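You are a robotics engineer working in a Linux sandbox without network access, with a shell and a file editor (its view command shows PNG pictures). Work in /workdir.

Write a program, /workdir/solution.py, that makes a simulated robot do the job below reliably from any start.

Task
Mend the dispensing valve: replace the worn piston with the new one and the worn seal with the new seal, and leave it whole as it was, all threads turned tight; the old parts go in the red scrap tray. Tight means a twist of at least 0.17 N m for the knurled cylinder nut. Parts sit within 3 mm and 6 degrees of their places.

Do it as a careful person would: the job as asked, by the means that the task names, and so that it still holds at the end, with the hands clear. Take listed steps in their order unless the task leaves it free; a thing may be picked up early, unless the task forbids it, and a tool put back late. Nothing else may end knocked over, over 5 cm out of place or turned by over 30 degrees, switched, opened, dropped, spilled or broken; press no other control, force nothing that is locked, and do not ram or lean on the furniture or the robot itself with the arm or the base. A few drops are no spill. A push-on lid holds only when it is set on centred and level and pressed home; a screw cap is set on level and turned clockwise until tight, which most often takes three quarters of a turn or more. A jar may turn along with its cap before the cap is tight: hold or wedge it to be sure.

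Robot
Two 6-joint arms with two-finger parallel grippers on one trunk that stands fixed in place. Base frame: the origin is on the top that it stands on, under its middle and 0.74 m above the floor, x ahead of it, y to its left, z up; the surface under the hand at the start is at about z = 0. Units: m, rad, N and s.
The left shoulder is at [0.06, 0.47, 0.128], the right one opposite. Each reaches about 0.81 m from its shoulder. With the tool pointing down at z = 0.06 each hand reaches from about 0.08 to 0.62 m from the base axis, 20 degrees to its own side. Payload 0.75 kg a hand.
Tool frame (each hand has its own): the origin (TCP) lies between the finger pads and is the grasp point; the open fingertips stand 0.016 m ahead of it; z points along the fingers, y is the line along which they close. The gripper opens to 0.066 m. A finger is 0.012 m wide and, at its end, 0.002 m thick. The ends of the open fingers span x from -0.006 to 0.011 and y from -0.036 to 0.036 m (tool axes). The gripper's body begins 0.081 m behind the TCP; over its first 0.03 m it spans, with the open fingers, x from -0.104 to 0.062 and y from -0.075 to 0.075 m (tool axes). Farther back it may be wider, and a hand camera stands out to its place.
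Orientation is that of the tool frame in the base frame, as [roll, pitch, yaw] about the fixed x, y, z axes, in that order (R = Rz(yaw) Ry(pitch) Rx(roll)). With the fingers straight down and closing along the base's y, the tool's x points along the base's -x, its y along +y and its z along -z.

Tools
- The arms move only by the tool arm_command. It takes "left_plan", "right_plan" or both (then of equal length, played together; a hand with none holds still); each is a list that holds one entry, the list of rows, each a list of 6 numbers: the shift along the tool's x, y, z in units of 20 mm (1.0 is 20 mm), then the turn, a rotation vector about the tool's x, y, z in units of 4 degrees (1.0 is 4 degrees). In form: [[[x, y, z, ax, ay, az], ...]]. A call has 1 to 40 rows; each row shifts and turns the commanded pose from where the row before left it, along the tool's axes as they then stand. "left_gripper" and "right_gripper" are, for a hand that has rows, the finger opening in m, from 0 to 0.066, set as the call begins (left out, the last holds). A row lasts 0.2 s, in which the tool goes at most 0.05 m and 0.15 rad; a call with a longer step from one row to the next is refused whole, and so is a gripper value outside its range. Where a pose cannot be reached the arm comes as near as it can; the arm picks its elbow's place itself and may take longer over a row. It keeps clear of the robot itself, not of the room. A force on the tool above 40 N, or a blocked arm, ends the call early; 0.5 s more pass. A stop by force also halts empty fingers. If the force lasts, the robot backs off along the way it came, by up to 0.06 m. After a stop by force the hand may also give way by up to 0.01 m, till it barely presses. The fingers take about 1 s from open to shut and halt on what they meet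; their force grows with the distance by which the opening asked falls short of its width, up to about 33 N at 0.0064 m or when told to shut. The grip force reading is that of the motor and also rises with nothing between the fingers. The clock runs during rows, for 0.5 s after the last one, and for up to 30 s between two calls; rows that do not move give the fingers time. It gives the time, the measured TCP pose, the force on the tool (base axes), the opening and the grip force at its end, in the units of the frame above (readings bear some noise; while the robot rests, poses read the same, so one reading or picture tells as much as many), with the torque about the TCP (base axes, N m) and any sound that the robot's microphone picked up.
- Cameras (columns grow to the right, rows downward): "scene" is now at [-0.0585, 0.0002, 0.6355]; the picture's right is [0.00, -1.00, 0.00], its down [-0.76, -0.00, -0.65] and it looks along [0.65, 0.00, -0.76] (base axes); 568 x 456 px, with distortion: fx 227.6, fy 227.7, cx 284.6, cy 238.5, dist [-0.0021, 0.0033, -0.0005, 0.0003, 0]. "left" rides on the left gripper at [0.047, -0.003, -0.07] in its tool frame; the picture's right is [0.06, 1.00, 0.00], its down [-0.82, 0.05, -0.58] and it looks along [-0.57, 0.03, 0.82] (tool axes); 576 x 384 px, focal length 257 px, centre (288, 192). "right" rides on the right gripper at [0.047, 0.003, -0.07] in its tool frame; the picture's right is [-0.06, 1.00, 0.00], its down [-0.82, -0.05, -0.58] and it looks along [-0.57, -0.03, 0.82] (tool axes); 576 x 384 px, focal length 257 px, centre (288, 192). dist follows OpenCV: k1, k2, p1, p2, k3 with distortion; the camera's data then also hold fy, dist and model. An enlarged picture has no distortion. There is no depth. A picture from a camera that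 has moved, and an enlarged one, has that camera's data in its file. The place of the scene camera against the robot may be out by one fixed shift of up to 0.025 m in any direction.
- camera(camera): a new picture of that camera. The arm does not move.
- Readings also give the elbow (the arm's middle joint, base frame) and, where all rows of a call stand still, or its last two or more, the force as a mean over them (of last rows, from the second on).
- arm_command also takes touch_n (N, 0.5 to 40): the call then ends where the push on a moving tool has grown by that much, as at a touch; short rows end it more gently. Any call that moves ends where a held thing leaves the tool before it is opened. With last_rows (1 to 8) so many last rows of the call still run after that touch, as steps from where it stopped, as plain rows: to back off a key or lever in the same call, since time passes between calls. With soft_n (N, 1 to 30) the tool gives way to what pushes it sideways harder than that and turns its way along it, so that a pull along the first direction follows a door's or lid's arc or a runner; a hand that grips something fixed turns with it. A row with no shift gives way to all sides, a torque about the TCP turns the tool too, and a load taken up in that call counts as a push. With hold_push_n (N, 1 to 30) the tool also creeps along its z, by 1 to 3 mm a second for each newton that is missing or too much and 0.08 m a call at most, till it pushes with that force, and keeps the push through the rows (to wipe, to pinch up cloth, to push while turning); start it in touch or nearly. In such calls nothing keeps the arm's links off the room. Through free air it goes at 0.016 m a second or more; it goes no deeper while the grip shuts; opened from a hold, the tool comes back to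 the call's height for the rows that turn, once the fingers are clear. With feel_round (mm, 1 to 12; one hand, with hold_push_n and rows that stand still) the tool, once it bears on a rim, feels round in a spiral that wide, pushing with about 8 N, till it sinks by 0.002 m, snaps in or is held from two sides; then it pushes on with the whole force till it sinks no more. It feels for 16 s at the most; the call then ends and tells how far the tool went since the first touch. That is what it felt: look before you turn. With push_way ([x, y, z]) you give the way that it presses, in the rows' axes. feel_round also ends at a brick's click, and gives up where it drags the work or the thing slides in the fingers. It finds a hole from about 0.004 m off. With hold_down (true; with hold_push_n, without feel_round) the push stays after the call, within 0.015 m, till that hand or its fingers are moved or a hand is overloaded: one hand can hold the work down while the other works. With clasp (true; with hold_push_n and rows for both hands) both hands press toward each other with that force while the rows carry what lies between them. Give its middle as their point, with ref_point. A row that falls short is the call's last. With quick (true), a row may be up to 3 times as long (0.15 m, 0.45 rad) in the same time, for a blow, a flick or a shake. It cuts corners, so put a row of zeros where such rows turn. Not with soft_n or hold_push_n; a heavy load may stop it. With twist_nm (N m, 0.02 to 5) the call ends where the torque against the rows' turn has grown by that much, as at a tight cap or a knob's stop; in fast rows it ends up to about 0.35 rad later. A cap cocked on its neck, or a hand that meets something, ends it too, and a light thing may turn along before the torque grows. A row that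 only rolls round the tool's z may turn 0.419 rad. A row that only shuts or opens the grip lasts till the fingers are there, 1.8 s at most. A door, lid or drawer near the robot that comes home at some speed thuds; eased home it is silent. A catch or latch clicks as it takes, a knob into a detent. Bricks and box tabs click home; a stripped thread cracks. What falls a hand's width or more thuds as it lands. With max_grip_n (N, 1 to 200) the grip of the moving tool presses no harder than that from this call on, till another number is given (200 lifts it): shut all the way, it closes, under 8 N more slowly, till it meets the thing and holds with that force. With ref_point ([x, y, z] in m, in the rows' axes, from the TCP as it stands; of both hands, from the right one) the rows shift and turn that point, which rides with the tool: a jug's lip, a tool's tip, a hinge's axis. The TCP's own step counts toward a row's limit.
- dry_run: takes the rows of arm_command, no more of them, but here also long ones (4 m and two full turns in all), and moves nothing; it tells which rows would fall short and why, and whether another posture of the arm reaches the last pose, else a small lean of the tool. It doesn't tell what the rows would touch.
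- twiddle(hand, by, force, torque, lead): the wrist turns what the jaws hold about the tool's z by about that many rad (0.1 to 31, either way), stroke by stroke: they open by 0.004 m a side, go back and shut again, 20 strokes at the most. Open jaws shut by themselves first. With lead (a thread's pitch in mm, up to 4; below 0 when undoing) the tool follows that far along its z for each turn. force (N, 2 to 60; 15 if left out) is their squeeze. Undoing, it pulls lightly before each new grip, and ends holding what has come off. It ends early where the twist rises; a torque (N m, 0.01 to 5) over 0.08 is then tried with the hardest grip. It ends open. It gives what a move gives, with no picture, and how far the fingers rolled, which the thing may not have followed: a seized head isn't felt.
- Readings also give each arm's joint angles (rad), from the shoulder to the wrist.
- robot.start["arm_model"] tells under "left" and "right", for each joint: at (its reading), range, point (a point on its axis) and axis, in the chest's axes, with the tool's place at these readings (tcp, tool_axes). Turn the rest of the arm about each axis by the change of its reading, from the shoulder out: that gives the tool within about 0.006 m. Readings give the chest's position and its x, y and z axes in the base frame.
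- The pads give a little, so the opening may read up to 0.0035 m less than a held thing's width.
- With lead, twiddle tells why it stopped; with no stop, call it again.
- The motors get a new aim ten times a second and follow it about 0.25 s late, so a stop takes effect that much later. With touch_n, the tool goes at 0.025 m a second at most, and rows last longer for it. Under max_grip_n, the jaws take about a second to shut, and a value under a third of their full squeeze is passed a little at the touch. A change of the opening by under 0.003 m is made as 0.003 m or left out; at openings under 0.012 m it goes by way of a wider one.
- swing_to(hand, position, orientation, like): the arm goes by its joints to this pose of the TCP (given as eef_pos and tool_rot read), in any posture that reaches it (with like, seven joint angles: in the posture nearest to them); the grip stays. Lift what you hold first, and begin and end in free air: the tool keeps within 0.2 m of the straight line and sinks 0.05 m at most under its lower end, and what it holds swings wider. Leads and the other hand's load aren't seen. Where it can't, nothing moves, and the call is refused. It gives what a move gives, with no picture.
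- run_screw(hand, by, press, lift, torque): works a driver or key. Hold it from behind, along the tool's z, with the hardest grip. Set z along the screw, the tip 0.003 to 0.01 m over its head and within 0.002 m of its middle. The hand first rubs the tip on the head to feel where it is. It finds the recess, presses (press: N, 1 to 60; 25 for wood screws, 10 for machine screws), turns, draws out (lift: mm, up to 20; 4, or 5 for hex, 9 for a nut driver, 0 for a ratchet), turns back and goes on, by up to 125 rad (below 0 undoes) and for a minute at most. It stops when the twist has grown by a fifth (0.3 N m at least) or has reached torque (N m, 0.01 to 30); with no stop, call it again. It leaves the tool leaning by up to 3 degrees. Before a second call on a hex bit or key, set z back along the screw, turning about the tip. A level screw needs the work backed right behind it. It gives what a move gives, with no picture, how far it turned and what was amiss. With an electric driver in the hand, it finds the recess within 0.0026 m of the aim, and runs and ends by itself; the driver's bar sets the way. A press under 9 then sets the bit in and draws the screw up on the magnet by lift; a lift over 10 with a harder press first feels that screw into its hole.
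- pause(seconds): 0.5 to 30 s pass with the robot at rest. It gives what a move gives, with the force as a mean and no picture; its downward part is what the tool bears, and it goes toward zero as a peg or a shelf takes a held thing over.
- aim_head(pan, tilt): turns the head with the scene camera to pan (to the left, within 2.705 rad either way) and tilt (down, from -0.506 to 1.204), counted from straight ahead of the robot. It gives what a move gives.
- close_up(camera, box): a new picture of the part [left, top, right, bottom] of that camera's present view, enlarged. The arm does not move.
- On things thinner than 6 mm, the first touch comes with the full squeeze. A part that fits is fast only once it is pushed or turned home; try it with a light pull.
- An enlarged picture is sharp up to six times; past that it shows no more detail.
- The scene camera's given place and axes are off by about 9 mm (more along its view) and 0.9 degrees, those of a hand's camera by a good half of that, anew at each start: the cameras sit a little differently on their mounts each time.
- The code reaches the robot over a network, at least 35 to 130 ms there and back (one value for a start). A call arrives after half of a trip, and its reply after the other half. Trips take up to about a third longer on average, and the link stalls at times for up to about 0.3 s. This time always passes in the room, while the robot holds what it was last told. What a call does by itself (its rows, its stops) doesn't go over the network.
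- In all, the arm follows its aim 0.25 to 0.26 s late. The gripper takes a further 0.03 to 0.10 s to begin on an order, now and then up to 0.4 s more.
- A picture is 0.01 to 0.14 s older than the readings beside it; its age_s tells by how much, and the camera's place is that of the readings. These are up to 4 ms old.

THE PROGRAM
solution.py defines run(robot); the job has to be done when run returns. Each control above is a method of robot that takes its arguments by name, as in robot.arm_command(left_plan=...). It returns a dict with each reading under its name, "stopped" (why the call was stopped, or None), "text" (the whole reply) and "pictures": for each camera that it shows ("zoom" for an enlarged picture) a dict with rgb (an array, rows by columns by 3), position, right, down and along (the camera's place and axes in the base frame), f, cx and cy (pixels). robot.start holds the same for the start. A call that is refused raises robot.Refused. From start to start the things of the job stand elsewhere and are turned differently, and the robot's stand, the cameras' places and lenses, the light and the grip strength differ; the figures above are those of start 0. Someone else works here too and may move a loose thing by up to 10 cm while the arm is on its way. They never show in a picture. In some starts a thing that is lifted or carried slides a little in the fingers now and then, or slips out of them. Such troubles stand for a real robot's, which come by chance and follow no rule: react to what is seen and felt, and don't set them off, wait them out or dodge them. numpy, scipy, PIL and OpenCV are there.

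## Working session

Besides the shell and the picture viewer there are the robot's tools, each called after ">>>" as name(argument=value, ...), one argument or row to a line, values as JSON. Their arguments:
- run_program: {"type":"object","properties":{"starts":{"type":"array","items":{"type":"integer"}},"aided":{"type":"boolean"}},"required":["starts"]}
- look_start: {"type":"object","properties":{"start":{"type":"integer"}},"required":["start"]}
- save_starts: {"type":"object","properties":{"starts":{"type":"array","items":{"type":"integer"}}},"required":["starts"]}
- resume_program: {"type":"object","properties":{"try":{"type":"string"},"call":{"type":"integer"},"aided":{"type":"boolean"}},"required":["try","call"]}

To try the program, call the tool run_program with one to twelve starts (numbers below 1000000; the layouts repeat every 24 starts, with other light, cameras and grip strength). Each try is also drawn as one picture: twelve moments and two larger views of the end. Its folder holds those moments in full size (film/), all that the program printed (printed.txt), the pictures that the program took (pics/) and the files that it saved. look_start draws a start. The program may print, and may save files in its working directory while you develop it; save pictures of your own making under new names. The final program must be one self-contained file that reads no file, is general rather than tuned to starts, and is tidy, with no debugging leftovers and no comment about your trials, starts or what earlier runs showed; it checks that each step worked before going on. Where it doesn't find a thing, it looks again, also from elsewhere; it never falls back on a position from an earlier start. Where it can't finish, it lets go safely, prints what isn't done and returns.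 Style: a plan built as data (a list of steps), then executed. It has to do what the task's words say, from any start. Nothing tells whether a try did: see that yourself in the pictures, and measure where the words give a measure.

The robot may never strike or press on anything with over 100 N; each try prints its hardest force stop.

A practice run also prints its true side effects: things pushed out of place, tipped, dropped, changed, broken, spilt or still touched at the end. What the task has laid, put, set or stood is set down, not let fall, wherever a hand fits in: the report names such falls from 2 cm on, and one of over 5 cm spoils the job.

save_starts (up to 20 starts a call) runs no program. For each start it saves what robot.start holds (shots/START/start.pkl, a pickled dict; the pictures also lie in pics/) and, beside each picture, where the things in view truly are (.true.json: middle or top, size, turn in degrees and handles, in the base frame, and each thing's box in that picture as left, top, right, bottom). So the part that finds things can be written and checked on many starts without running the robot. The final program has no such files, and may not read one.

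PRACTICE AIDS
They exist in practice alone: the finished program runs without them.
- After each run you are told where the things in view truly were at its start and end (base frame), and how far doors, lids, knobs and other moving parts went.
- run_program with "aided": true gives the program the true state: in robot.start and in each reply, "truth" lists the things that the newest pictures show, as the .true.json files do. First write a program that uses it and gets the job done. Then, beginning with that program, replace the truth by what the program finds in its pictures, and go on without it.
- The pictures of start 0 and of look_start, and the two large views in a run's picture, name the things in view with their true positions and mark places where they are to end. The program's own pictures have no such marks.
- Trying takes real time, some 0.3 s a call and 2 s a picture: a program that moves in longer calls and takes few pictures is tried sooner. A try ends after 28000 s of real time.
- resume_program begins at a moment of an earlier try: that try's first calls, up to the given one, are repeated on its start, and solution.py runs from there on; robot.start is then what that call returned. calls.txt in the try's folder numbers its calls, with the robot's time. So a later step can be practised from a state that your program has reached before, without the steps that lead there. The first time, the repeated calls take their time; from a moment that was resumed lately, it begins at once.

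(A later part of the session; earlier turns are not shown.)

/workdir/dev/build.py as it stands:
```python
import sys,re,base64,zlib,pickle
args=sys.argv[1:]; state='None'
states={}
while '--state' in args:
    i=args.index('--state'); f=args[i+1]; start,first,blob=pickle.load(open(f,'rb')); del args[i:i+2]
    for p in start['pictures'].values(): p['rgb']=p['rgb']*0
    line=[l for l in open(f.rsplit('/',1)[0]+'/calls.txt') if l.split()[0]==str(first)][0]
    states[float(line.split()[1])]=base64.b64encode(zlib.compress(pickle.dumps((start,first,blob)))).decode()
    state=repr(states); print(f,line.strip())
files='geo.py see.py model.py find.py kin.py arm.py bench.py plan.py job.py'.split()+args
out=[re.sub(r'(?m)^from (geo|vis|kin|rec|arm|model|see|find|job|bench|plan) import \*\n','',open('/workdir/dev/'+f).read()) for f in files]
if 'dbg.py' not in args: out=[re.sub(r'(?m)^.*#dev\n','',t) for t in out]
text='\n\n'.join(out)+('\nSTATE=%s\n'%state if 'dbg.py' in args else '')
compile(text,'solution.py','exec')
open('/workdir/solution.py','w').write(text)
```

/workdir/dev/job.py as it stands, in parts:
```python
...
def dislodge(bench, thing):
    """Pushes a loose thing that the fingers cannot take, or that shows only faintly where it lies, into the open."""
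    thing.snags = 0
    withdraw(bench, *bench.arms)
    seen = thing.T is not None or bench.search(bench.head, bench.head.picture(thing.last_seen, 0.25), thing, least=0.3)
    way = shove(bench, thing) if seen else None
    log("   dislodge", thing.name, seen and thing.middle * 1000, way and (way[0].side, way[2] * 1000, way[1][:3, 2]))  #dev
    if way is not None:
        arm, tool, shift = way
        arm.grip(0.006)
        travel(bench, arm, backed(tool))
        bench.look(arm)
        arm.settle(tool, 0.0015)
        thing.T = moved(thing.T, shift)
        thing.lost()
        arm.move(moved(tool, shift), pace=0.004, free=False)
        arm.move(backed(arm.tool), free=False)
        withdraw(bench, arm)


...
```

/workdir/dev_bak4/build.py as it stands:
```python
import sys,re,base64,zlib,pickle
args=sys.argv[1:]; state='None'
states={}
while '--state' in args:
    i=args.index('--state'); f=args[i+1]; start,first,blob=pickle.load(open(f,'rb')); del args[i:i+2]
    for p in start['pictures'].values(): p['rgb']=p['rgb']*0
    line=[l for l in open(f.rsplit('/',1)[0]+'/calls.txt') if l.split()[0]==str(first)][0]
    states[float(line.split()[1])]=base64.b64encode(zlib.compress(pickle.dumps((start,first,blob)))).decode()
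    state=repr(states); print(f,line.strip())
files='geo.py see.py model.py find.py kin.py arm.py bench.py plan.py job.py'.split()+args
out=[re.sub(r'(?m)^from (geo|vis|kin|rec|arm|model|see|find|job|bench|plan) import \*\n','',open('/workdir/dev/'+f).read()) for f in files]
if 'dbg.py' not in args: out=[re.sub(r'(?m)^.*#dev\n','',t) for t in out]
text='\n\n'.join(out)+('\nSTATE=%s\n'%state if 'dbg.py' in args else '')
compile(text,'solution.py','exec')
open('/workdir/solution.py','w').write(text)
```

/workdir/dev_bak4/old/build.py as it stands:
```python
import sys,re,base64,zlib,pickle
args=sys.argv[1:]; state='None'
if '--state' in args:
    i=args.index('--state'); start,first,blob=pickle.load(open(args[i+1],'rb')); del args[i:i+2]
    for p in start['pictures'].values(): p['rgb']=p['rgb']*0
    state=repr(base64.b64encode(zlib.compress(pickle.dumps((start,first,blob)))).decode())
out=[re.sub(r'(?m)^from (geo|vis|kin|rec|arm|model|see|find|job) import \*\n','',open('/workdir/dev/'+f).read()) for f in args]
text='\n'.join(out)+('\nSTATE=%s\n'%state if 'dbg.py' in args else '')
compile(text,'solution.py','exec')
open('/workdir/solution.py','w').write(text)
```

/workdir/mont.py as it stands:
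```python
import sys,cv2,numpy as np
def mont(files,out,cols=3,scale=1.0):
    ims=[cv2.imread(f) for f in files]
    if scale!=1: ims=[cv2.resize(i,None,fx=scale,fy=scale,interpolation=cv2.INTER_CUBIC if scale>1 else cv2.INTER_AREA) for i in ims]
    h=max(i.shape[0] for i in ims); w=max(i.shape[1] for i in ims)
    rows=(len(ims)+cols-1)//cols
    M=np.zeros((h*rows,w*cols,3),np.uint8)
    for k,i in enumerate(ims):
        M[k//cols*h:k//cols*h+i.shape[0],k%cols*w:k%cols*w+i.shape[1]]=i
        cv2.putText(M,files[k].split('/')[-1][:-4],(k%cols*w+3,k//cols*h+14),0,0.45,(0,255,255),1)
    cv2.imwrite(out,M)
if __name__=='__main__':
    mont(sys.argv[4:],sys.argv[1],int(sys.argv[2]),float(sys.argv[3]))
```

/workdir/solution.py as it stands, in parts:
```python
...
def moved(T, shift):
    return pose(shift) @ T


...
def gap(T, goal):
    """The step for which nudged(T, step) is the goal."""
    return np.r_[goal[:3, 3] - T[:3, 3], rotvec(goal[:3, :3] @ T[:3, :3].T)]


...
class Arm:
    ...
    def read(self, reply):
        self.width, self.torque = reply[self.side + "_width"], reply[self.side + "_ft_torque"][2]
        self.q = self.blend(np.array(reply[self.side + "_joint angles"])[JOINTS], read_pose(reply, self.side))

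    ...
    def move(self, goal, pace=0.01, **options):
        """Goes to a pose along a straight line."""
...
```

View /workdir/pics/a.png

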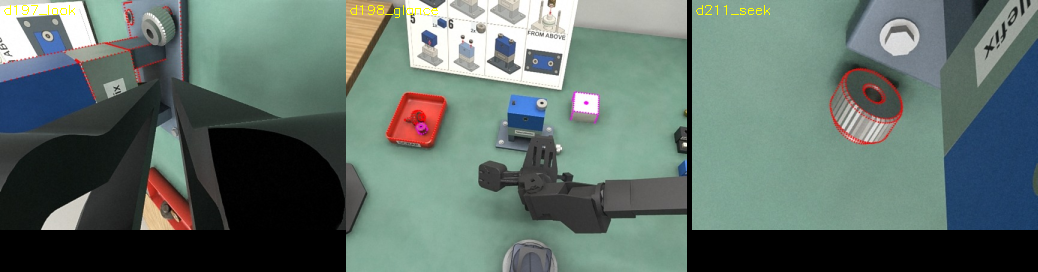

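```bash
cd /workdir/dev; python3 - <<'E'
s=open('job.py').read()
old="""        arm.move(moved(tool, shift), pace=0.004, free=False)
"""
new="""        for goal in [moved(tool, shift * leg / 6) for leg in range(1, 7)]:
            arm.move(goal, pace=0.004, free=False)
            if np.linalg.norm(gap(goal, arm.tool)[:3]) > 0.006:
                break
"""
assert s.count(old)==1
open('job.py','w').write(s.replace(old,new))
E
python3 build.py; cd ..; rm -rf dev_bak5; cp -r dev dev_bak5; cp solution.py solution_v3.py; wc -l solution.py; grep -n "#dev\|log(\|keep(\|open(\|pickle" solution.py; python3 -c "import ast,sys; ast.parse(open('solution.py').read()); import solution; print('ok')"; python3 -m pyflakes solution.py 2>&1 | head; head -30 solution.py
```

```text
2021 solution.py
207:    logs = np.log(rgb + 10.0)
554:        ratios = np.log((self.rgb + 10) / (earlier.colours(pixels) + 10))
ok
python3.13: No module named pyflakes
from contextlib import suppress
from functools import cached_property, lru_cache

import cv2
import numpy as np
from scipy.spatial import ConvexHull, cKDTree
from scipy.spatial.transform import Rotation

MM = 0.001
EX, EY, EZ = np.eye(3)


# ---------------------------------------------------------------- poses

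def first(items):
    return items[0]


def unit(v):
    v = np.asarray(v, float)
    return v / np.maximum(np.linalg.norm(v, axis=-1, keepdims=True), 1e-12)


def rot(vector):
    return Rotation.from_rotvec(vector).as_matrix()


def rotvec(R):
    return Rotation.from_matrix(R[:3, :3]).as_rotvec()
```

>>> run_program(
  starts=[143,144,145,146,147,148,149,150,151,152],
)

```text
start 143: the program ran to its end; ended at 1141 s after 629 calls; force stops 0; side effects: none; picture: runs/045_start143/film.png
truly, at the start (base frame, m): new seal middle [0.151, 0.076, 0.011], turned -48.0 degrees; new piston middle [0.175, -0.076, 0.025], turned -119.0 degrees; blue air cylinder middle [0.25, 0.1, 0.098], turned -90.0 degrees; knurled cylinder nut middle [0.25, 0.129, 0.131], turned -90.0 degrees; knurled cylinder nut middle [0.25, 0.071, 0.131], turned -90.0 degrees; scrap top [0.25, 0.365, 0.004], turned -90.0 degrees; red scrap tray middle [0.25, 0.365, 0.014], turned -90.0 degrees; manifold bar middle [0.222, -0.55, 0.035], turned -90.0 degrees; knurled coil nut middle [0.385, -0.416, 0.007], turned -90.0 degrees; blue valve coil middle [0.293, -0.335, 0.016], turned -90.0 degrees; knurled coil nut middle [0.385, -0.358, 0.007], turned -90.0 degrees; black valve coil middle [0.201, -0.335, 0.016], turned -90.0 degrees; valve island leaflet middle [0.559, -0.55, 0.133], turned -90.0 degrees; black valve coil middle [0.293, -0.273, 0.016], turned -90.0 degrees; knurled coil nut middle [0.385, -0.3, 0.007], turned -90.0 degrees; blue valve coil middle [0.201, -0.273, 0.016], turned -90.0 degrees
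truly, at the end (base frame, m): blue air cylinder middle [0.25, 0.1, 0.098], turned -90.0 degrees; knurled cylinder nut middle [0.25, 0.129, 0.131], turned 21.0 degrees; knurled cylinder nut middle [0.25, 0.071, 0.131], turned 11.0 degrees; worn piston middle [0.253, 0.354, 0.017], turned 48.0 degrees; worn seal middle [0.212, 0.365, 0.015], turned 0.0 degrees; scrap top [0.251, 0.364, 0.004], turned -90.0 degrees; manifold bar middle [0.222, -0.55, 0.035], turned -90.0 degrees; knurled coil nut middle [0.385, -0.416, 0.007], turned -90.0 degrees; red scrap tray middle [0.251, 0.364, 0.014], turned -90.0 degrees; blue valve coil middle [0.293, -0.335, 0.016], turned -90.0 degrees; knurled coil nut middle [0.385, -0.358, 0.007], turned -90.0 degrees; black valve coil middle [0.201, -0.335, 0.016], turned -90.0 degrees; valve island leaflet middle [0.559, -0.55, 0.133], turned -90.0 degrees; black valve coil middle [0.293, -0.273, 0.016], turned -90.0 degrees; knurled coil nut middle [0.385, -0.3, 0.007], turned -90.0 degrees; blue valve coil middle [0.201, -0.273, 0.016], turned -90.0 degrees
The valve is mended.

start 144: the program ran to its end; ended at 1488 s after 889 calls; force stops 0; side effects: none; picture: runs/045_start144/film.png
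truly, at the start (base frame, m): new seal middle [0.4, 0.055, 0.011], turned -91.0 degrees; new piston middle [0.194, -0.207, 0.024], turned -102.0 degrees; blue air cylinder middle [0.3, 0.05, 0.098], turned -90.0 degrees; knurled cylinder nut middle [0.3, 0.079, 0.131], turned -90.0 degrees; knurled cylinder nut middle [0.3, 0.021, 0.131], turned -90.0 degrees; scrap top [0.3, 0.315, 0.004], turned -90.0 degrees; black valve coil middle [0.251, -0.385, 0.016], turned -90.0 degrees; blue valve coil middle [0.343, -0.385, 0.016], turned -90.0 degrees; red scrap tray middle [0.3, 0.315, 0.014], turned -90.0 degrees; manifold bar middle [0.272, -0.6, 0.035], turned -90.0 degrees; knurled coil nut middle [0.435, -0.466, 0.007], turned -90.0 degrees; blue valve coil middle [0.251, -0.323, 0.016], turned -90.0 degrees; black valve coil middle [0.343, -0.323, 0.016], turned -90.0 degrees; knurled coil nut middle [0.435, -0.408, 0.007], turned -90.0 degrees; knurled coil nut middle [0.435, -0.35, 0.007], turned -90.0 degrees; valve island leaflet middle [0.609, -0.6, 0.133], turned -90.0 degrees
truly, at the end (base frame, m): blue air cylinder middle [0.3, 0.051, 0.098], turned -90.0 degrees; knurled cylinder nut middle [0.3, 0.079, 0.131], turned 114.0 degrees; knurled cylinder nut middle [0.3, 0.021, 0.131], turned 11.0 degrees; worn piston middle [0.308, 0.304, 0.017], turned 115.0 degrees; worn seal middle [0.261, 0.317, 0.015], turned 0.0 degrees; scrap top [0.3, 0.315, 0.004], turned -90.0 degrees; black valve coil middle [0.251, -0.385, 0.016], turned -90.0 degrees; blue valve coil middle [0.343, -0.385, 0.016], turned -90.0 degrees; manifold bar middle [0.272, -0.6, 0.035], turned -90.0 degrees; blue valve coil middle [0.251, -0.323, 0.016], turned -90.0 degrees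; knurled coil nut middle [0.435, -0.466, 0.007], turned -90.0 degrees; black valve coil middle [0.343, -0.323, 0.016], turned -90.0 degrees; knurled coil nut middle [0.435, -0.408, 0.007], turned -90.0 degrees; red scrap tray middle [0.3, 0.315, 0.014], turned -90.0 degrees; knurled coil nut middle [0.435, -0.35, 0.007], turned -90.0 degrees; valve island leaflet middle [0.609, -0.6, 0.133], turned -90.0 degrees
The valve is mended.

start 145: the program ran to its end; ended at 1179 s after 673 calls; force stops 0; side effects: none; picture: runs/045_start145/film.png
truly, at the start (base frame, m): new seal middle [0.459, 0.02, 0.011], turned -155.0 degrees; new piston middle [0.177, -0.088, 0.029], turned 90.0 degrees; blue air cylinder middle [0.3, 0.05, 0.098], turned -90.0 degrees; knurled cylinder nut middle [0.3, 0.079, 0.131], turned -90.0 degrees; knurled cylinder nut middle [0.3, 0.021, 0.131], turned -90.0 degrees; scrap top [0.3, 0.315, 0.004], turned -90.0 degrees; red scrap tray middle [0.3, 0.315, 0.014], turned -90.0 degrees; piston holder middle [0.4, -0.085, 0.019], turned -90.0 degrees; blue valve coil middle [0.252, -0.323, 0.016], turned -90.0 degrees; black valve coil middle [0.344, -0.323, 0.016], turned -90.0 degrees; valve leaflet middle [0.606, 0.124, 0.133], turned -91.0 degrees; black valve coil middle [0.252, -0.385, 0.016], turned -90.0 degrees; knurled coil nut middle [0.435, -0.35, 0.007], turned -90.0 degrees; blue valve coil middle [0.344, -0.385, 0.016], turned -90.0 degrees
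truly, at the end (base frame, m): blue air cylinder middle [0.3, 0.05, 0.098], turned -90.0 degrees; knurled cylinder nut middle [0.3, 0.079, 0.131], turned 27.0 degrees; knurled cylinder nut middle [0.3, 0.021, 0.131], turned 10.0 degrees; worn piston middle [0.3, 0.303, 0.017], turned 47.0 degrees; worn seal middle [0.341, 0.315, 0.015], turned 0.0 degrees; scrap top [0.301, 0.314, 0.004], turned -90.0 degrees; black valve coil middle [0.252, -0.385, 0.016], turned -90.0 degrees; blue valve coil middle [0.344, -0.385, 0.016], turned -90.0 degrees; manifold bar middle [0.272, -0.6, 0.035], turned -90.0 degrees; blue valve coil middle [0.252, -0.323, 0.016], turned -90.0 degrees; knurled coil nut middle [0.435, -0.466, 0.007], turned -90.0 degrees; black valve coil middle [0.344, -0.323, 0.016], turned -90.0 degrees; knurled coil nut middle [0.435, -0.408, 0.007], turned -90.0 degrees; red scrap tray middle [0.301, 0.314, 0.014], turned -90.0 degrees; knurled coil nut middle [0.435, -0.35, 0.007], turned -90.0 degrees; valve island leaflet middle [0.609, -0.6, 0.133], turned -90.0 degrees
Trouble: the spring is not where it was.
The valve is mended.

start 146: the program ran to its end; ended at 1234 s after 785 calls; force stops 1, the hardest at 40 N; side effects: none; picture: runs/045_start146/film.png
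truly, at the start (base frame, m): new seal middle [0.162, -0.014, 0.011], turned 50.0 degrees; new piston middle [0.038, 0.143, 0.025], turned -120.0 degrees; blue air cylinder middle [0.25, 0.15, 0.098], turned -90.0 degrees; knurled cylinder nut middle [0.25, 0.179, 0.131], turned -90.0 degrees; knurled cylinder nut middle [0.25, 0.121, 0.131], turned -90.0 degrees; scrap top [0.25, 0.415, 0.004], turned -90.0 degrees; red scrap tray middle [0.25, 0.415, 0.014], turned -90.0 degrees; manifold bar middle [0.222, -0.5, 0.035], turned -90.0 degrees; knurled coil nut middle [0.385, -0.366, 0.007], turned -90.0 degrees; valve island leaflet middle [0.559, -0.5, 0.133], turned -90.0 degrees; blue valve coil middle [0.293, -0.285, 0.016], turned -90.0 degrees; knurled coil nut middle [0.385, -0.308, 0.007], turned -90.0 degrees; valve leaflet middle [0.563, 0.234, 0.133], turned -89.0 degrees; black valve coil middle [0.201, -0.285, 0.016], turned -90.0 degrees; knurled coil nut middle [0.385, -0.25, 0.007], turned -90.0 degrees; black valve coil middle [0.293, -0.223, 0.016], turned -90.0 degrees
truly, at the end (base frame, m): blue air cylinder middle [0.25, 0.15, 0.098], turned -90.0 degrees; knurled cylinder nut middle [0.25, 0.179, 0.131], turned 18.0 degrees; knurled cylinder nut middle [0.25, 0.121, 0.131], turned 12.0 degrees; worn piston middle [0.25, 0.407, 0.017], turned 48.0 degrees; worn seal middle [0.21, 0.415, 0.015], turned 0.0 degrees; scrap top [0.251, 0.414, 0.004], turned -90.0 degrees; manifold bar middle [0.222, -0.5, 0.035], turned -90.0 degrees; red scrap tray middle [0.251, 0.414, 0.014], turned -90.0 degrees; knurled coil nut middle [0.385, -0.366, 0.007], turned -90.0 degrees; valve island leaflet middle [0.559, -0.5, 0.133], turned -90.0 degrees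; blue valve coil middle [0.293, -0.285, 0.016], turned -90.0 degrees; knurled coil nut middle [0.385, -0.308, 0.007], turned -90.0 degrees; black valve coil middle [0.201, -0.285, 0.016], turned -90.0 degrees; knurled coil nut middle [0.385, -0.25, 0.007], turned -90.0 degrees; black valve coil middle [0.293, -0.223, 0.016], turned -90.0 degrees; blue valve coil middle [0.201, -0.223, 0.016], turned -90.0 degrees
Trouble: the left arm was stopped: stopped in row 8 (left hand): the force on the tool passed its limit at 40 N (the readings are from after the stop); the commanded pose is now the measured one.
The valve is mended.

start 147: the program ran to its end; ended at 1005 s after 548 calls; force stops 0; side effects: none; picture: runs/045_start147/film.png
truly, at the start (base frame, m): new seal middle [0.329, -0.226, 0.011], turned -100.0 degrees; new piston middle [0.372, 0.138, 0.029], turned -130.0 degrees; blue air cylinder middle [0.3, 0.05, 0.098], turned -90.0 degrees; knurled cylinder nut middle [0.3, 0.079, 0.131], turned -90.0 degrees; knurled cylinder nut middle [0.3, 0.021, 0.131], turned -90.0 degrees; scrap top [0.3, 0.315, 0.004], turned -90.0 degrees; piston holder middle [0.4, -0.085, 0.019], turned -90.0 degrees; red scrap tray middle [0.3, 0.315, 0.014], turned -90.0 degrees; valve leaflet middle [0.576, -0.014, 0.133], turned -93.0 degrees; blue valve coil middle [0.251, -0.323, 0.016], turned -90.0 degrees; black valve coil middle [0.343, -0.323, 0.016], turned -90.0 degrees; black valve coil middle [0.251, -0.385, 0.016], turned -90.0 degrees; knurled coil nut middle [0.435, -0.35, 0.007], turned -90.0 degrees; blue valve coil middle [0.343, -0.385, 0.016], turned -90.0 degrees
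truly, at the end (base frame, m): blue air cylinder middle [0.3, 0.05, 0.098], turned -90.0 degrees; knurled cylinder nut middle [0.3, 0.079, 0.131], turned 21.0 degrees; knurled cylinder nut middle [0.3, 0.021, 0.131], turned 8.0 degrees; worn piston middle [0.303, 0.325, 0.017], turned -146.0 degrees; worn seal middle [0.256, 0.312, 0.015], turned -1.0 degrees; scrap top [0.3, 0.315, 0.004], turned -90.0 degrees; black valve coil middle [0.251, -0.385, 0.016], turned -90.0 degrees; blue valve coil middle [0.343, -0.385, 0.016], turned -90.0 degrees; manifold bar middle [0.272, -0.6, 0.035], turned -90.0 degrees; blue valve coil middle [0.251, -0.323, 0.016], turned -90.0 degrees; knurled coil nut middle [0.435, -0.466, 0.007], turned -90.0 degrees; black valve coil middle [0.343, -0.323, 0.016], turned -90.0 degrees; knurled coil nut middle [0.435, -0.408, 0.007], turned -90.0 degrees; red scrap tray middle [0.3, 0.315, 0.014], turned -90.0 degrees; knurled coil nut middle [0.435, -0.35, 0.007], turned -90.0 degrees; valve island leaflet middle [0.609, -0.6, 0.133], turned -90.0 degrees
The valve is mended.

start 148: the program ran to its end; ended at 1050 s after 621 calls; force stops 0; side effects: none; picture: runs/045_start148/film.png
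truly, at the start (base frame, m): new seal middle [0.26, -0.095, 0.011], turned -114.0 degrees; new piston middle [0.229, -0.01, 0.029], turned 167.0 degrees; blue air cylinder middle [0.3, 0.05, 0.098], turned -90.0 degrees; knurled cylinder nut middle [0.3, 0.079, 0.131], turned -90.0 degrees; knurled cylinder nut middle [0.3, 0.021, 0.131], turned -90.0 degrees; scrap top [0.3, 0.315, 0.004], turned -90.0 degrees; black valve coil middle [0.251, -0.385, 0.016], turned -90.0 degrees; blue valve coil middle [0.343, -0.385, 0.016], turned -90.0 degrees; manifold bar middle [0.272, -0.6, 0.035], turned -90.0 degrees; red scrap tray middle [0.3, 0.315, 0.014], turned -90.0 degrees; knurled coil nut middle [0.435, -0.466, 0.007], turned -90.0 degrees; blue valve coil middle [0.251, -0.323, 0.016], turned -90.0 degrees; black valve coil middle [0.343, -0.323, 0.016], turned -90.0 degrees; knurled coil nut middle [0.435, -0.408, 0.007], turned -90.0 degrees; knurled coil nut middle [0.435, -0.35, 0.007], turned -90.0 degrees; valve leaflet middle [0.599, 0.104, 0.133], turned -93.0 degrees
truly, at the end (base frame, m): blue air cylinder middle [0.3, 0.05, 0.098], turned -90.0 degrees; knurled cylinder nut middle [0.3, 0.079, 0.131], turned 22.0 degrees; knurled cylinder nut middle [0.3, 0.021, 0.131], turned 10.0 degrees; worn piston middle [0.309, 0.303, 0.017], turned 116.0 degrees; worn seal middle [0.26, 0.315, 0.015], turned 0.0 degrees; scrap top [0.3, 0.315, 0.004], turned -90.0 degrees; black valve coil middle [0.251, -0.385, 0.016], turned -90.0 degrees; blue valve coil middle [0.343, -0.385, 0.016], turned -90.0 degrees; manifold bar middle [0.272, -0.6, 0.035], turned -90.0 degrees; blue valve coil middle [0.251, -0.323, 0.016], turned -90.0 degrees; knurled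 coil nut middle [0.435, -0.466, 0.007], turned -90.0 degrees; black valve coil middle [0.343, -0.323, 0.016], turned -90.0 degrees; knurled coil nut middle [0.435, -0.408, 0.007], turned -90.0 degrees; red scrap tray middle [0.3, 0.315, 0.014], turned -90.0 degrees; knurled coil nut middle [0.435, -0.35, 0.007], turned -90.0 degrees; valve island leaflet middle [0.609, -0.6, 0.133], turned -90.0 degrees
The valve is mended.

start 149: the program ran to its end; ended at 1215 s after 691 calls; force stops 0; side effects: none; picture: runs/045_start149/film.png
truly, at the start (base frame, m): new seal middle [0.195, 0.091, 0.011], turned 108.0 degrees; new piston middle [0.481, -0.107, 0.029], turned -14.0 degrees; blue air cylinder middle [0.3, 0.05, 0.098], turned -90.0 degrees; knurled cylinder nut middle [0.3, 0.079, 0.131], turned -90.0 degrees; knurled cylinder nut middle [0.3, 0.021, 0.131], turned -90.0 degrees; scrap top [0.3, 0.315, 0.004], turned -90.0 degrees; black valve coil middle [0.251, -0.385, 0.016], turned -90.0 degrees; blue valve coil middle [0.343, -0.385, 0.016], turned -90.0 degrees; red scrap tray middle [0.3, 0.315, 0.014], turned -90.0 degrees; manifold bar middle [0.272, -0.6, 0.035], turned -90.0 degrees; knurled coil nut middle [0.435, -0.466, 0.007], turned -90.0 degrees; blue valve coil middle [0.251, -0.323, 0.016], turned -90.0 degrees; black valve coil middle [0.343, -0.323, 0.016], turned -90.0 degrees; knurled coil nut middle [0.435, -0.408, 0.007], turned -90.0 degrees; knurled coil nut middle [0.435, -0.35, 0.007], turned -90.0 degrees; valve leaflet middle [0.55, 0.152, 0.133], turned -90.0 degrees
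truly, at the end (base frame, m): blue air cylinder middle [0.3, 0.05, 0.098], turned -90.0 degrees; knurled cylinder nut middle [0.3, 0.079, 0.131], turned -154.0 degrees; knurled cylinder nut middle [0.3, 0.021, 0.131], turned 11.0 degrees; worn piston middle [0.305, 0.324, 0.017], turned -147.0 degrees; worn seal middle [0.257, 0.31, 0.015], turned -1.0 degrees; scrap top [0.3, 0.315, 0.004], turned -90.0 degrees; black valve coil middle [0.251, -0.385, 0.016], turned -90.0 degrees; blue valve coil middle [0.343, -0.385, 0.016], turned -90.0 degrees; manifold bar middle [0.272, -0.6, 0.035], turned -90.0 degrees; knurled coil nut middle [0.435, -0.466, 0.007], turned -90.0 degrees; blue valve coil middle [0.251, -0.323, 0.016], turned -90.0 degrees; black valve coil middle [0.343, -0.323, 0.016], turned -90.0 degrees; knurled coil nut middle [0.435, -0.408, 0.007], turned -90.0 degrees; red scrap tray middle [0.3, 0.315, 0.014], turned -90.0 degrees; knurled coil nut middle [0.435, -0.35, 0.007], turned -90.0 degrees; valve island leaflet middle [0.609, -0.6, 0.133], turned -90.0 degrees
The valve is mended.

start 150: the program ran to its end; ended at 1187 s after 647 calls; force stops 1, the hardest at 40 N; side effects: none; picture: runs/045_start150/film.png
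truly, at the start (base frame, m): new seal middle [0.412, 0.054, 0.011], turned 123.0 degrees; new piston middle [0.179, -0.05, 0.017], turned 34.0 degrees; blue air cylinder middle [0.3, 0.05, 0.098], turned -90.0 degrees; knurled cylinder nut middle [0.3, 0.079, 0.131], turned -90.0 degrees; knurled cylinder nut middle [0.3, 0.021, 0.131], turned -90.0 degrees; scrap top [0.3, 0.315, 0.004], turned -90.0 degrees; piston holder middle [0.4, -0.085, 0.019], turned -90.0 degrees; red scrap tray middle [0.3, 0.315, 0.014], turned -90.0 degrees; valve leaflet middle [0.566, 0.016, 0.133], turned -97.0 degrees; blue valve coil middle [0.252, -0.323, 0.016], turned -90.0 degrees; black valve coil middle [0.344, -0.323, 0.016], turned -90.0 degrees; black valve coil middle [0.252, -0.385, 0.016], turned -90.0 degrees; knurled coil nut middle [0.435, -0.35, 0.007], turned -90.0 degrees; blue valve coil middle [0.344, -0.385, 0.016], turned -90.0 degrees
truly, at the end (base frame, m): blue air cylinder middle [0.3, 0.05, 0.098], turned -90.0 degrees; knurled cylinder nut middle [0.3, 0.079, 0.131], turned 22.0 degrees; knurled cylinder nut middle [0.3, 0.021, 0.131], turned 8.0 degrees; worn piston middle [0.306, 0.3, 0.017], turned 97.0 degrees; worn seal middle [0.26, 0.313, 0.015], turned 0.0 degrees; scrap top [0.3, 0.315, 0.004], turned -90.0 degrees; black valve coil middle [0.252, -0.385, 0.016], turned -90.0 degrees; blue valve coil middle [0.344, -0.385, 0.016], turned -90.0 degrees; manifold bar middle [0.272, -0.6, 0.035], turned -90.0 degrees; blue valve coil middle [0.252, -0.323, 0.016], turned -90.0 degrees; knurled coil nut middle [0.435, -0.466, 0.007], turned -90.0 degrees; black valve coil middle [0.344, -0.323, 0.016], turned -90.0 degrees; knurled coil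 nut middle [0.435, -0.408, 0.007], turned -90.0 degrees; red scrap tray middle [0.3, 0.315, 0.014], turned -90.0 degrees; knurled coil nut middle [0.435, -0.35, 0.007], turned -90.0 degrees; valve island leaflet middle [0.609, -0.6, 0.133], turned -90.0 degrees
The valve is mended.

start 151: the program ran to its end; ended at 1095 s after 613 calls; force stops 0; side effects: none; picture: runs/045_start151/film.png
truly, at the start (base frame, m): new seal middle [0.249, -0.181, 0.011], turned -167.0 degrees; new piston middle [0.189, 0.026, 0.029], turned -89.0 degrees; blue air cylinder middle [0.3, 0.05, 0.098], turned -90.0 degrees; knurled cylinder nut middle [0.3, 0.079, 0.131], turned -90.0 degrees; knurled cylinder nut middle [0.3, 0.021, 0.131], turned -90.0 degrees; scrap top [0.3, 0.315, 0.004], turned -90.0 degrees; piston holder middle [0.4, -0.085, 0.019], turned -90.0 degrees; red scrap tray middle [0.3, 0.315, 0.014], turned -90.0 degrees; valve leaflet middle [0.606, 0.125, 0.133], turned -93.0 degrees; blue valve coil middle [0.251, -0.323, 0.016], turned -90.0 degrees; black valve coil middle [0.343, -0.323, 0.016], turned -90.0 degrees; black valve coil middle [0.251, -0.385, 0.016], turned -90.0 degrees; knurled coil nut middle [0.435, -0.35, 0.007], turned -90.0 degrees; blue valve coil middle [0.343, -0.385, 0.016], turned -90.0 degrees
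truly, at the end (base frame, m): blue air cylinder middle [0.3, 0.05, 0.098], turned -90.0 degrees; knurled cylinder nut middle [0.3, 0.079, 0.131], turned 23.0 degrees; knurled cylinder nut middle [0.3, 0.021, 0.131], turned 7.0 degrees; worn piston middle [0.3, 0.303, 0.017], turned 47.0 degrees; worn seal middle [0.339, 0.313, 0.015], turned 0.0 degrees; scrap top [0.3, 0.315, 0.004], turned -90.0 degrees; black valve coil middle [0.251, -0.385, 0.016], turned -90.0 degrees; blue valve coil middle [0.343, -0.385, 0.016], turned -90.0 degrees; manifold bar middle [0.272, -0.6, 0.035], turned -90.0 degrees; blue valve coil middle [0.251, -0.323, 0.016], turned -90.0 degrees; knurled coil nut middle [0.435, -0.466, 0.007], turned -90.0 degrees; black valve coil middle [0.343, -0.323, 0.016], turned -90.0 degrees; red scrap tray middle [0.3, 0.315, 0.014], turned -90.0 degrees; knurled coil nut middle [0.435, -0.408, 0.007], turned -90.0 degrees; knurled coil nut middle [0.435, -0.35, 0.007], turned -90.0 degrees; valve island leaflet middle [0.609, -0.6, 0.133], turned -90.0 degrees
The valve is mended.

start 152: the program ran to its end; ended at 984 s after 582 calls; force stops 0; side effects: none; picture: runs/045_start152/film.png
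truly, at the start (base frame, m): new seal middle [0.268, -0.01, 0.011], turned -147.0 degrees; new piston middle [0.205, -0.001, 0.029], turned -176.0 degrees; blue air cylinder middle [0.25, 0.1, 0.098], turned -90.0 degrees; knurled cylinder nut middle [0.25, 0.129, 0.131], turned -90.0 degrees; knurled cylinder nut middle [0.25, 0.071, 0.131], turned -90.0 degrees; scrap top [0.25, 0.365, 0.004], turned -90.0 degrees; red scrap tray middle [0.25, 0.365, 0.014], turned -90.0 degrees; manifold bar middle [0.222, -0.55, 0.035], turned -90.0 degrees; valve leaflet middle [0.53, 0.159, 0.133], turned -80.0 degrees; knurled coil nut middle [0.385, -0.416, 0.007], turned -90.0 degrees; blue valve coil middle [0.293, -0.335, 0.016], turned -90.0 degrees; knurled coil nut middle [0.385, -0.358, 0.007], turned -90.0 degrees; black valve coil middle [0.201, -0.335, 0.016], turned -90.0 degrees; valve island leaflet middle [0.559, -0.55, 0.133], turned -90.0 degrees; black valve coil middle [0.293, -0.273, 0.016], turned -90.0 degrees; knurled coil nut middle [0.385, -0.3, 0.007], turned -90.0 degrees
truly, at the end (base frame, m): blue air cylinder middle [0.25, 0.1, 0.098], turned -90.0 degrees; knurled cylinder nut middle [0.25, 0.129, 0.131], turned 28.0 degrees; knurled cylinder nut middle [0.25, 0.071, 0.131], turned 17.0 degrees; worn piston middle [0.258, 0.374, 0.017], turned -147.0 degrees; worn seal middle [0.211, 0.362, 0.015], turned 0.0 degrees; scrap top [0.25, 0.365, 0.004], turned -90.0 degrees; manifold bar middle [0.222, -0.55, 0.035], turned -90.0 degrees; red scrap tray middle [0.25, 0.365, 0.014], turned -90.0 degrees; knurled coil nut middle [0.385, -0.416, 0.007], turned -90.0 degrees; blue valve coil middle [0.293, -0.335, 0.016], turned -90.0 degrees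; knurled coil nut middle [0.385, -0.358, 0.007], turned -90.0 degrees; black valve coil middle [0.201, -0.335, 0.016], turned -90.0 degrees; valve island leaflet middle [0.559, -0.55, 0.133], turned -90.0 degrees; black valve coil middle [0.293, -0.273, 0.016], turned -90.0 degrees; knurled coil nut middle [0.385, -0.3, 0.007], turned -90.0 degrees; blue valve coil middle [0.201, -0.273, 0.016], turned -90.0 degrees
Trouble: the new seal is not where it was.
The valve is mended.
```

```bash
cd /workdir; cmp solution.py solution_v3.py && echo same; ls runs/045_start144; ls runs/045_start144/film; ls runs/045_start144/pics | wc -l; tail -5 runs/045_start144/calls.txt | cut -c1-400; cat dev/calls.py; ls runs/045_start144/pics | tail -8
```

```text
same
calls.txt
film
film.png
pics
printed.txt
solution.py
00_0s.png
01_36s.png
02_89s.png
03_131s.png
04_213s.png
05_335s.png
06_515s.png
07_679s.png
08_839s.png
09_984s.png
10_1213s.png
11_1488s.png
428
885 1480.9 s arm_command
886 1483.7 s arm_command
887 1483.7 s camera
888 1483.9 s close_up
889 1488.1 s arm_command
import pickle,numpy as np,sys
np.set_printoptions(precision=3,suppress=True,linewidth=200)
c=pickle.load(open('/workdir/runs/%s/calls.pkl'%sys.argv[1],'rb'))
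for i in range(int(sys.argv[2]),int(sys.argv[3])+1):
    n,kw,r,_=c[i]
    if n in('arm_command','swing_to'):
        s='right' if 'right_plan' in kw or kw.get('hand')=='right' else 'left'
        rows=np.array(kw[s+'_plan'][0]) if s+'_plan' in kw else None
        print(i,s[0],'swing' if rows is None else (len(rows),kw.get(s+'_gripper')),np.array(r[s+'_eef_pos']),np.array(r[s+'_tool_rot']),r[s+'_width'],r[s+'_gripper_force'],r[s+'_ft_force'],'q6 %.2f'%r[s+'_joint angles'][6],(r['stopped'] or '')[:20])
    else: print(i,n)
901_zoom.json
901_zoom.png
932_zoom.json
932_zoom.png
949_left.json
949_left.png
950_zoom.json
950_zoom.png
```

View /workdir/runs/045_start144/film.png

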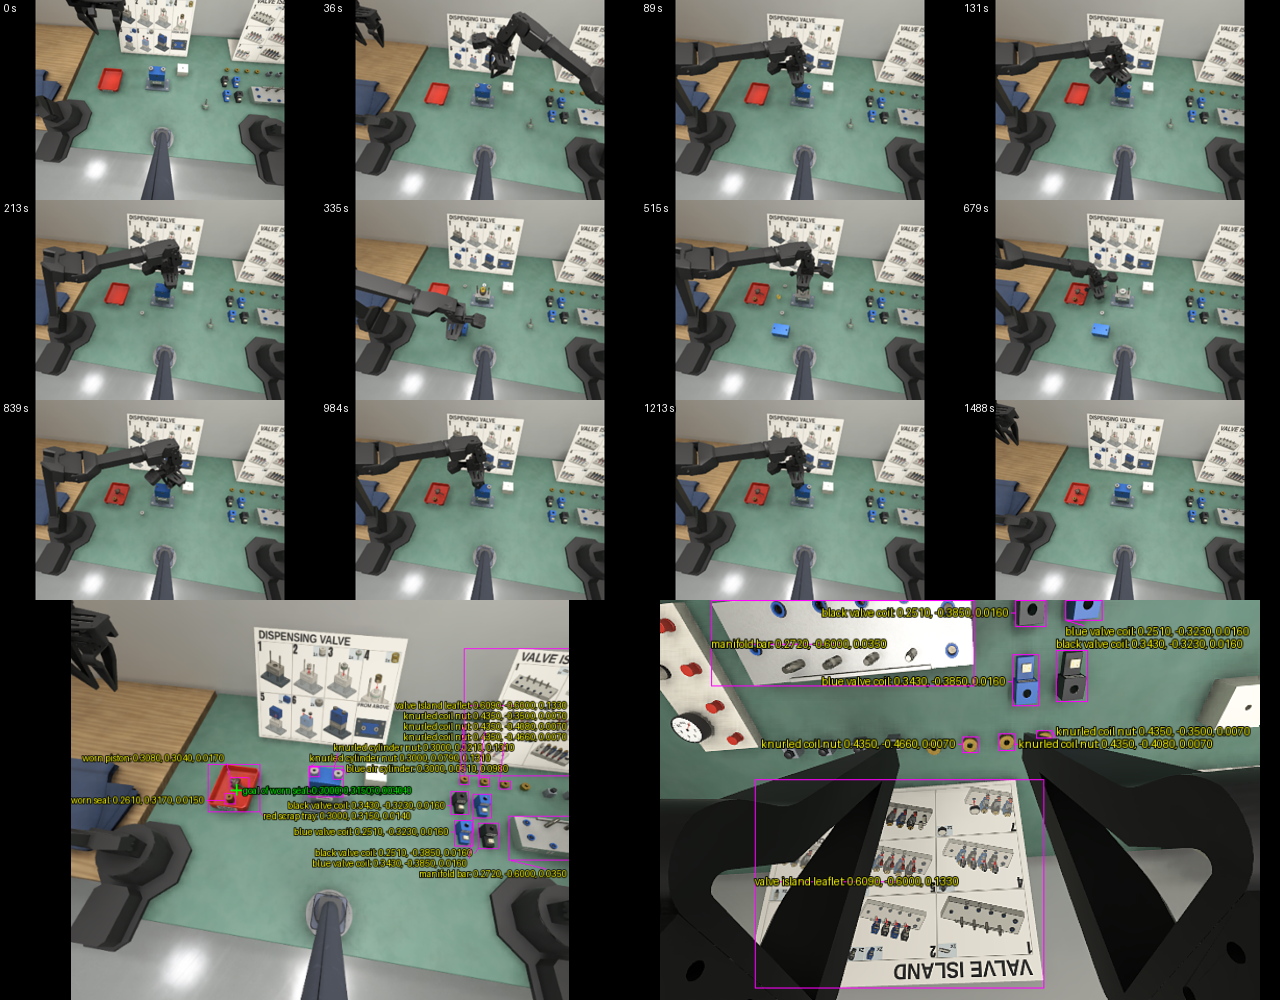

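```bash
cd /workdir; python3 - <<'E'
import re,glob,os,json
for run in ('045_start144','045_start149','045_start148'):
    L=[l.split() for l in open(f'runs/{run}/calls.txt') if l[0].isdigit()]
    t=[(int(l[0]),float(l[1]),l[3]) for l in L]
    z=[(n,s) for n,s,k in t if k=='close_up']
    print(run,len(t),[ (n,int(s)) for n,s in z if s>t[-1][1]-620][::1][-45:])
print(open('runs/045_start144/calls.txt').read()[:400])
print(open('runs/045_start144/pics/950_zoom.json').read()[:600])
E
ls runs/045_start144/pics | grep png | sort -n | tail -62 | tr '\n' ' '
```

```text
045_start144 889 [(521, 953), (527, 963), (531, 970), (538, 984), (544, 996), (551, 1010), (556, 1021), (562, 1033), (567, 1044), (598, 1077), (615, 1095), (627, 1108), (641, 1122), (653, 1133), (666, 1147), (679, 1160), (693, 1176), (704, 1187), (722, 1206), (728, 1215), (732, 1224), (739, 1236), (746, 1250), (751, 1260), (757, 1272), (762, 1283), (767, 1293), (773, 1306), (779, 1318), (781, 1327), (785, 1334), (786, 1335), (787, 1335), (790, 1339), (792, 1342), (797, 1350), (801, 1357), (810, 1372), (816, 1385), (821, 1395), (828, 1409), (834, 1422), (839, 1432), (870, 1465), (888, 1483)]
045_start149 691 [(342, 652), (358, 696), (359, 696), (362, 704), (364, 707), (368, 713), (372, 720), (378, 727), (390, 750), (391, 751), (394, 757), (396, 760), (402, 770), (406, 776), (420, 820), (421, 820), (424, 827), (426, 830), (429, 834), (433, 842), (440, 854), (448, 871), (455, 885), (462, 899), (467, 910), (474, 924), (507, 962), (526, 981), (548, 1004), (572, 1032), (573, 1032), (576, 1042), (578, 1045), (583, 1053), (587, 1060), (598, 1078), (605, 1093), (611, 1105), (617, 1118), (622, 1128), (627, 1139), (659, 1174), (676, 1192), (688, 1206)]
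045_start148 621 [(302, 545), (303, 545), (306, 552), (308, 555), (312, 561), (316, 569), (336, 619), (337, 619), (340, 627), (342, 630), (347, 638), (351, 645), (359, 659), (360, 659), (363, 665), (365, 668), (369, 674), (373, 681), (391, 722), (392, 722), (395, 728), (397, 731), (400, 735), (404, 743), (412, 756), (418, 769), (423, 780), (428, 791), (434, 803), (439, 814), (471, 848), (496, 874), (497, 874), (500, 882), (502, 884), (507, 892), (511, 900), (518, 913), (524, 925), (529, 936), (534, 947), (540, 959), (572, 994), (603, 1026), (620, 1045)]
1 1.2 s swing_to
2 4.2 s arm_command
3 5.3 s aim_head
4 5.4 s camera
5 5.5 s camera
6 5.5 s close_up
7 5.9 s close_up
8 6.0 s close_up
9 6.2 s close_up
10 6.5 s close_up
11 7.9 s close_up
12 9.6 s close_up
13 11.1 s close_up
14 12.6 s close_up
15 14.0 s close_up
16 14.9 s close_up
17 15.8 s close_up
18 16.0 s close_up
19 16.9 s close_up
20 17.7 s camera
21 18.5 s swing_to
22 20.3 s arm_command
23 
{"position": [0.2517, 0.059, 0.2624], "right": [-0.4154, 0.908, -0.056], "down": [0.7421, 0.3737, 0.5565], "along": [0.5261, 0.1896, -0.829], "f": 855.7, "cx": 246.4, "cy": 460.0, "age_s": 0.023}
471_zoom.png 481_zoom.png 487_zoom.png 495_zoom.png 501_zoom.png 509_zoom.png 516_zoom.png 552_zoom.png 568_left.png 569_zoom.png 570_zoom.png 573_zoom.png 575_zoom.png 581_zoom.png 584_left.png 585_zoom.png 593_zoom.png 599_zoom.png 606_zoom.png 611_zoom.png 617_zoom.png 623_zoom.png 654_zoom.png 672_zoom.png 684_zoom.png 698_zoom.png 710_zoom.png 723_zoom.png 737_zoom.png 751_zoom.png 762_zoom.png 780_zoom.png 787_zoom.png 790_left.png 791_zoom.png 793_left.png 798_zoom.png 805_zoom.png 810_zoom.png 816_zoom.png 822_zoom.png 827_zoom.png 833_zoom.png 839_zoom.png 841_zoom.png 845_zoom.png 846_zoom.png 847_zoom.png 850_zoom.png 852_zoom.png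 858_zoom.png 861_left.png 862_zoom.png 871_zoom.png 877_zoom.png 882_zoom.png 889_zoom.png 896_zoom.png 901_zoom.png 932_zoom.png 949_left.png 950_zoom.png 
```

```bash
cd /workdir/runs/045_start144/pics; python3 /workdir/mont.py /workdir/pics/a.png 7 0.33 585_zoom.png 593_zoom.png 599_zoom.png 606_zoom.png 611_zoom.png 617_zoom.png 623_zoom.png 654_zoom.png 672_zoom.png 684_zoom.png 698_zoom.png 710_zoom.png 723_zoom.png 737_zoom.png 751_zoom.png 762_zoom.png 780_zoom.png 787_zoom.png 791_zoom.png 798_zoom.png 805_zoom.png 810_zoom.png 816_zoom.png 822_zoom.png 827_zoom.png 833_zoom.png 839_zoom.png 841_zoom.png 845_zoom.png 850_zoom.png 862_zoom.png 871_zoom.png 901_zoom.png 932_zoom.png 950_zoom.png
```

```text
(no output)
```

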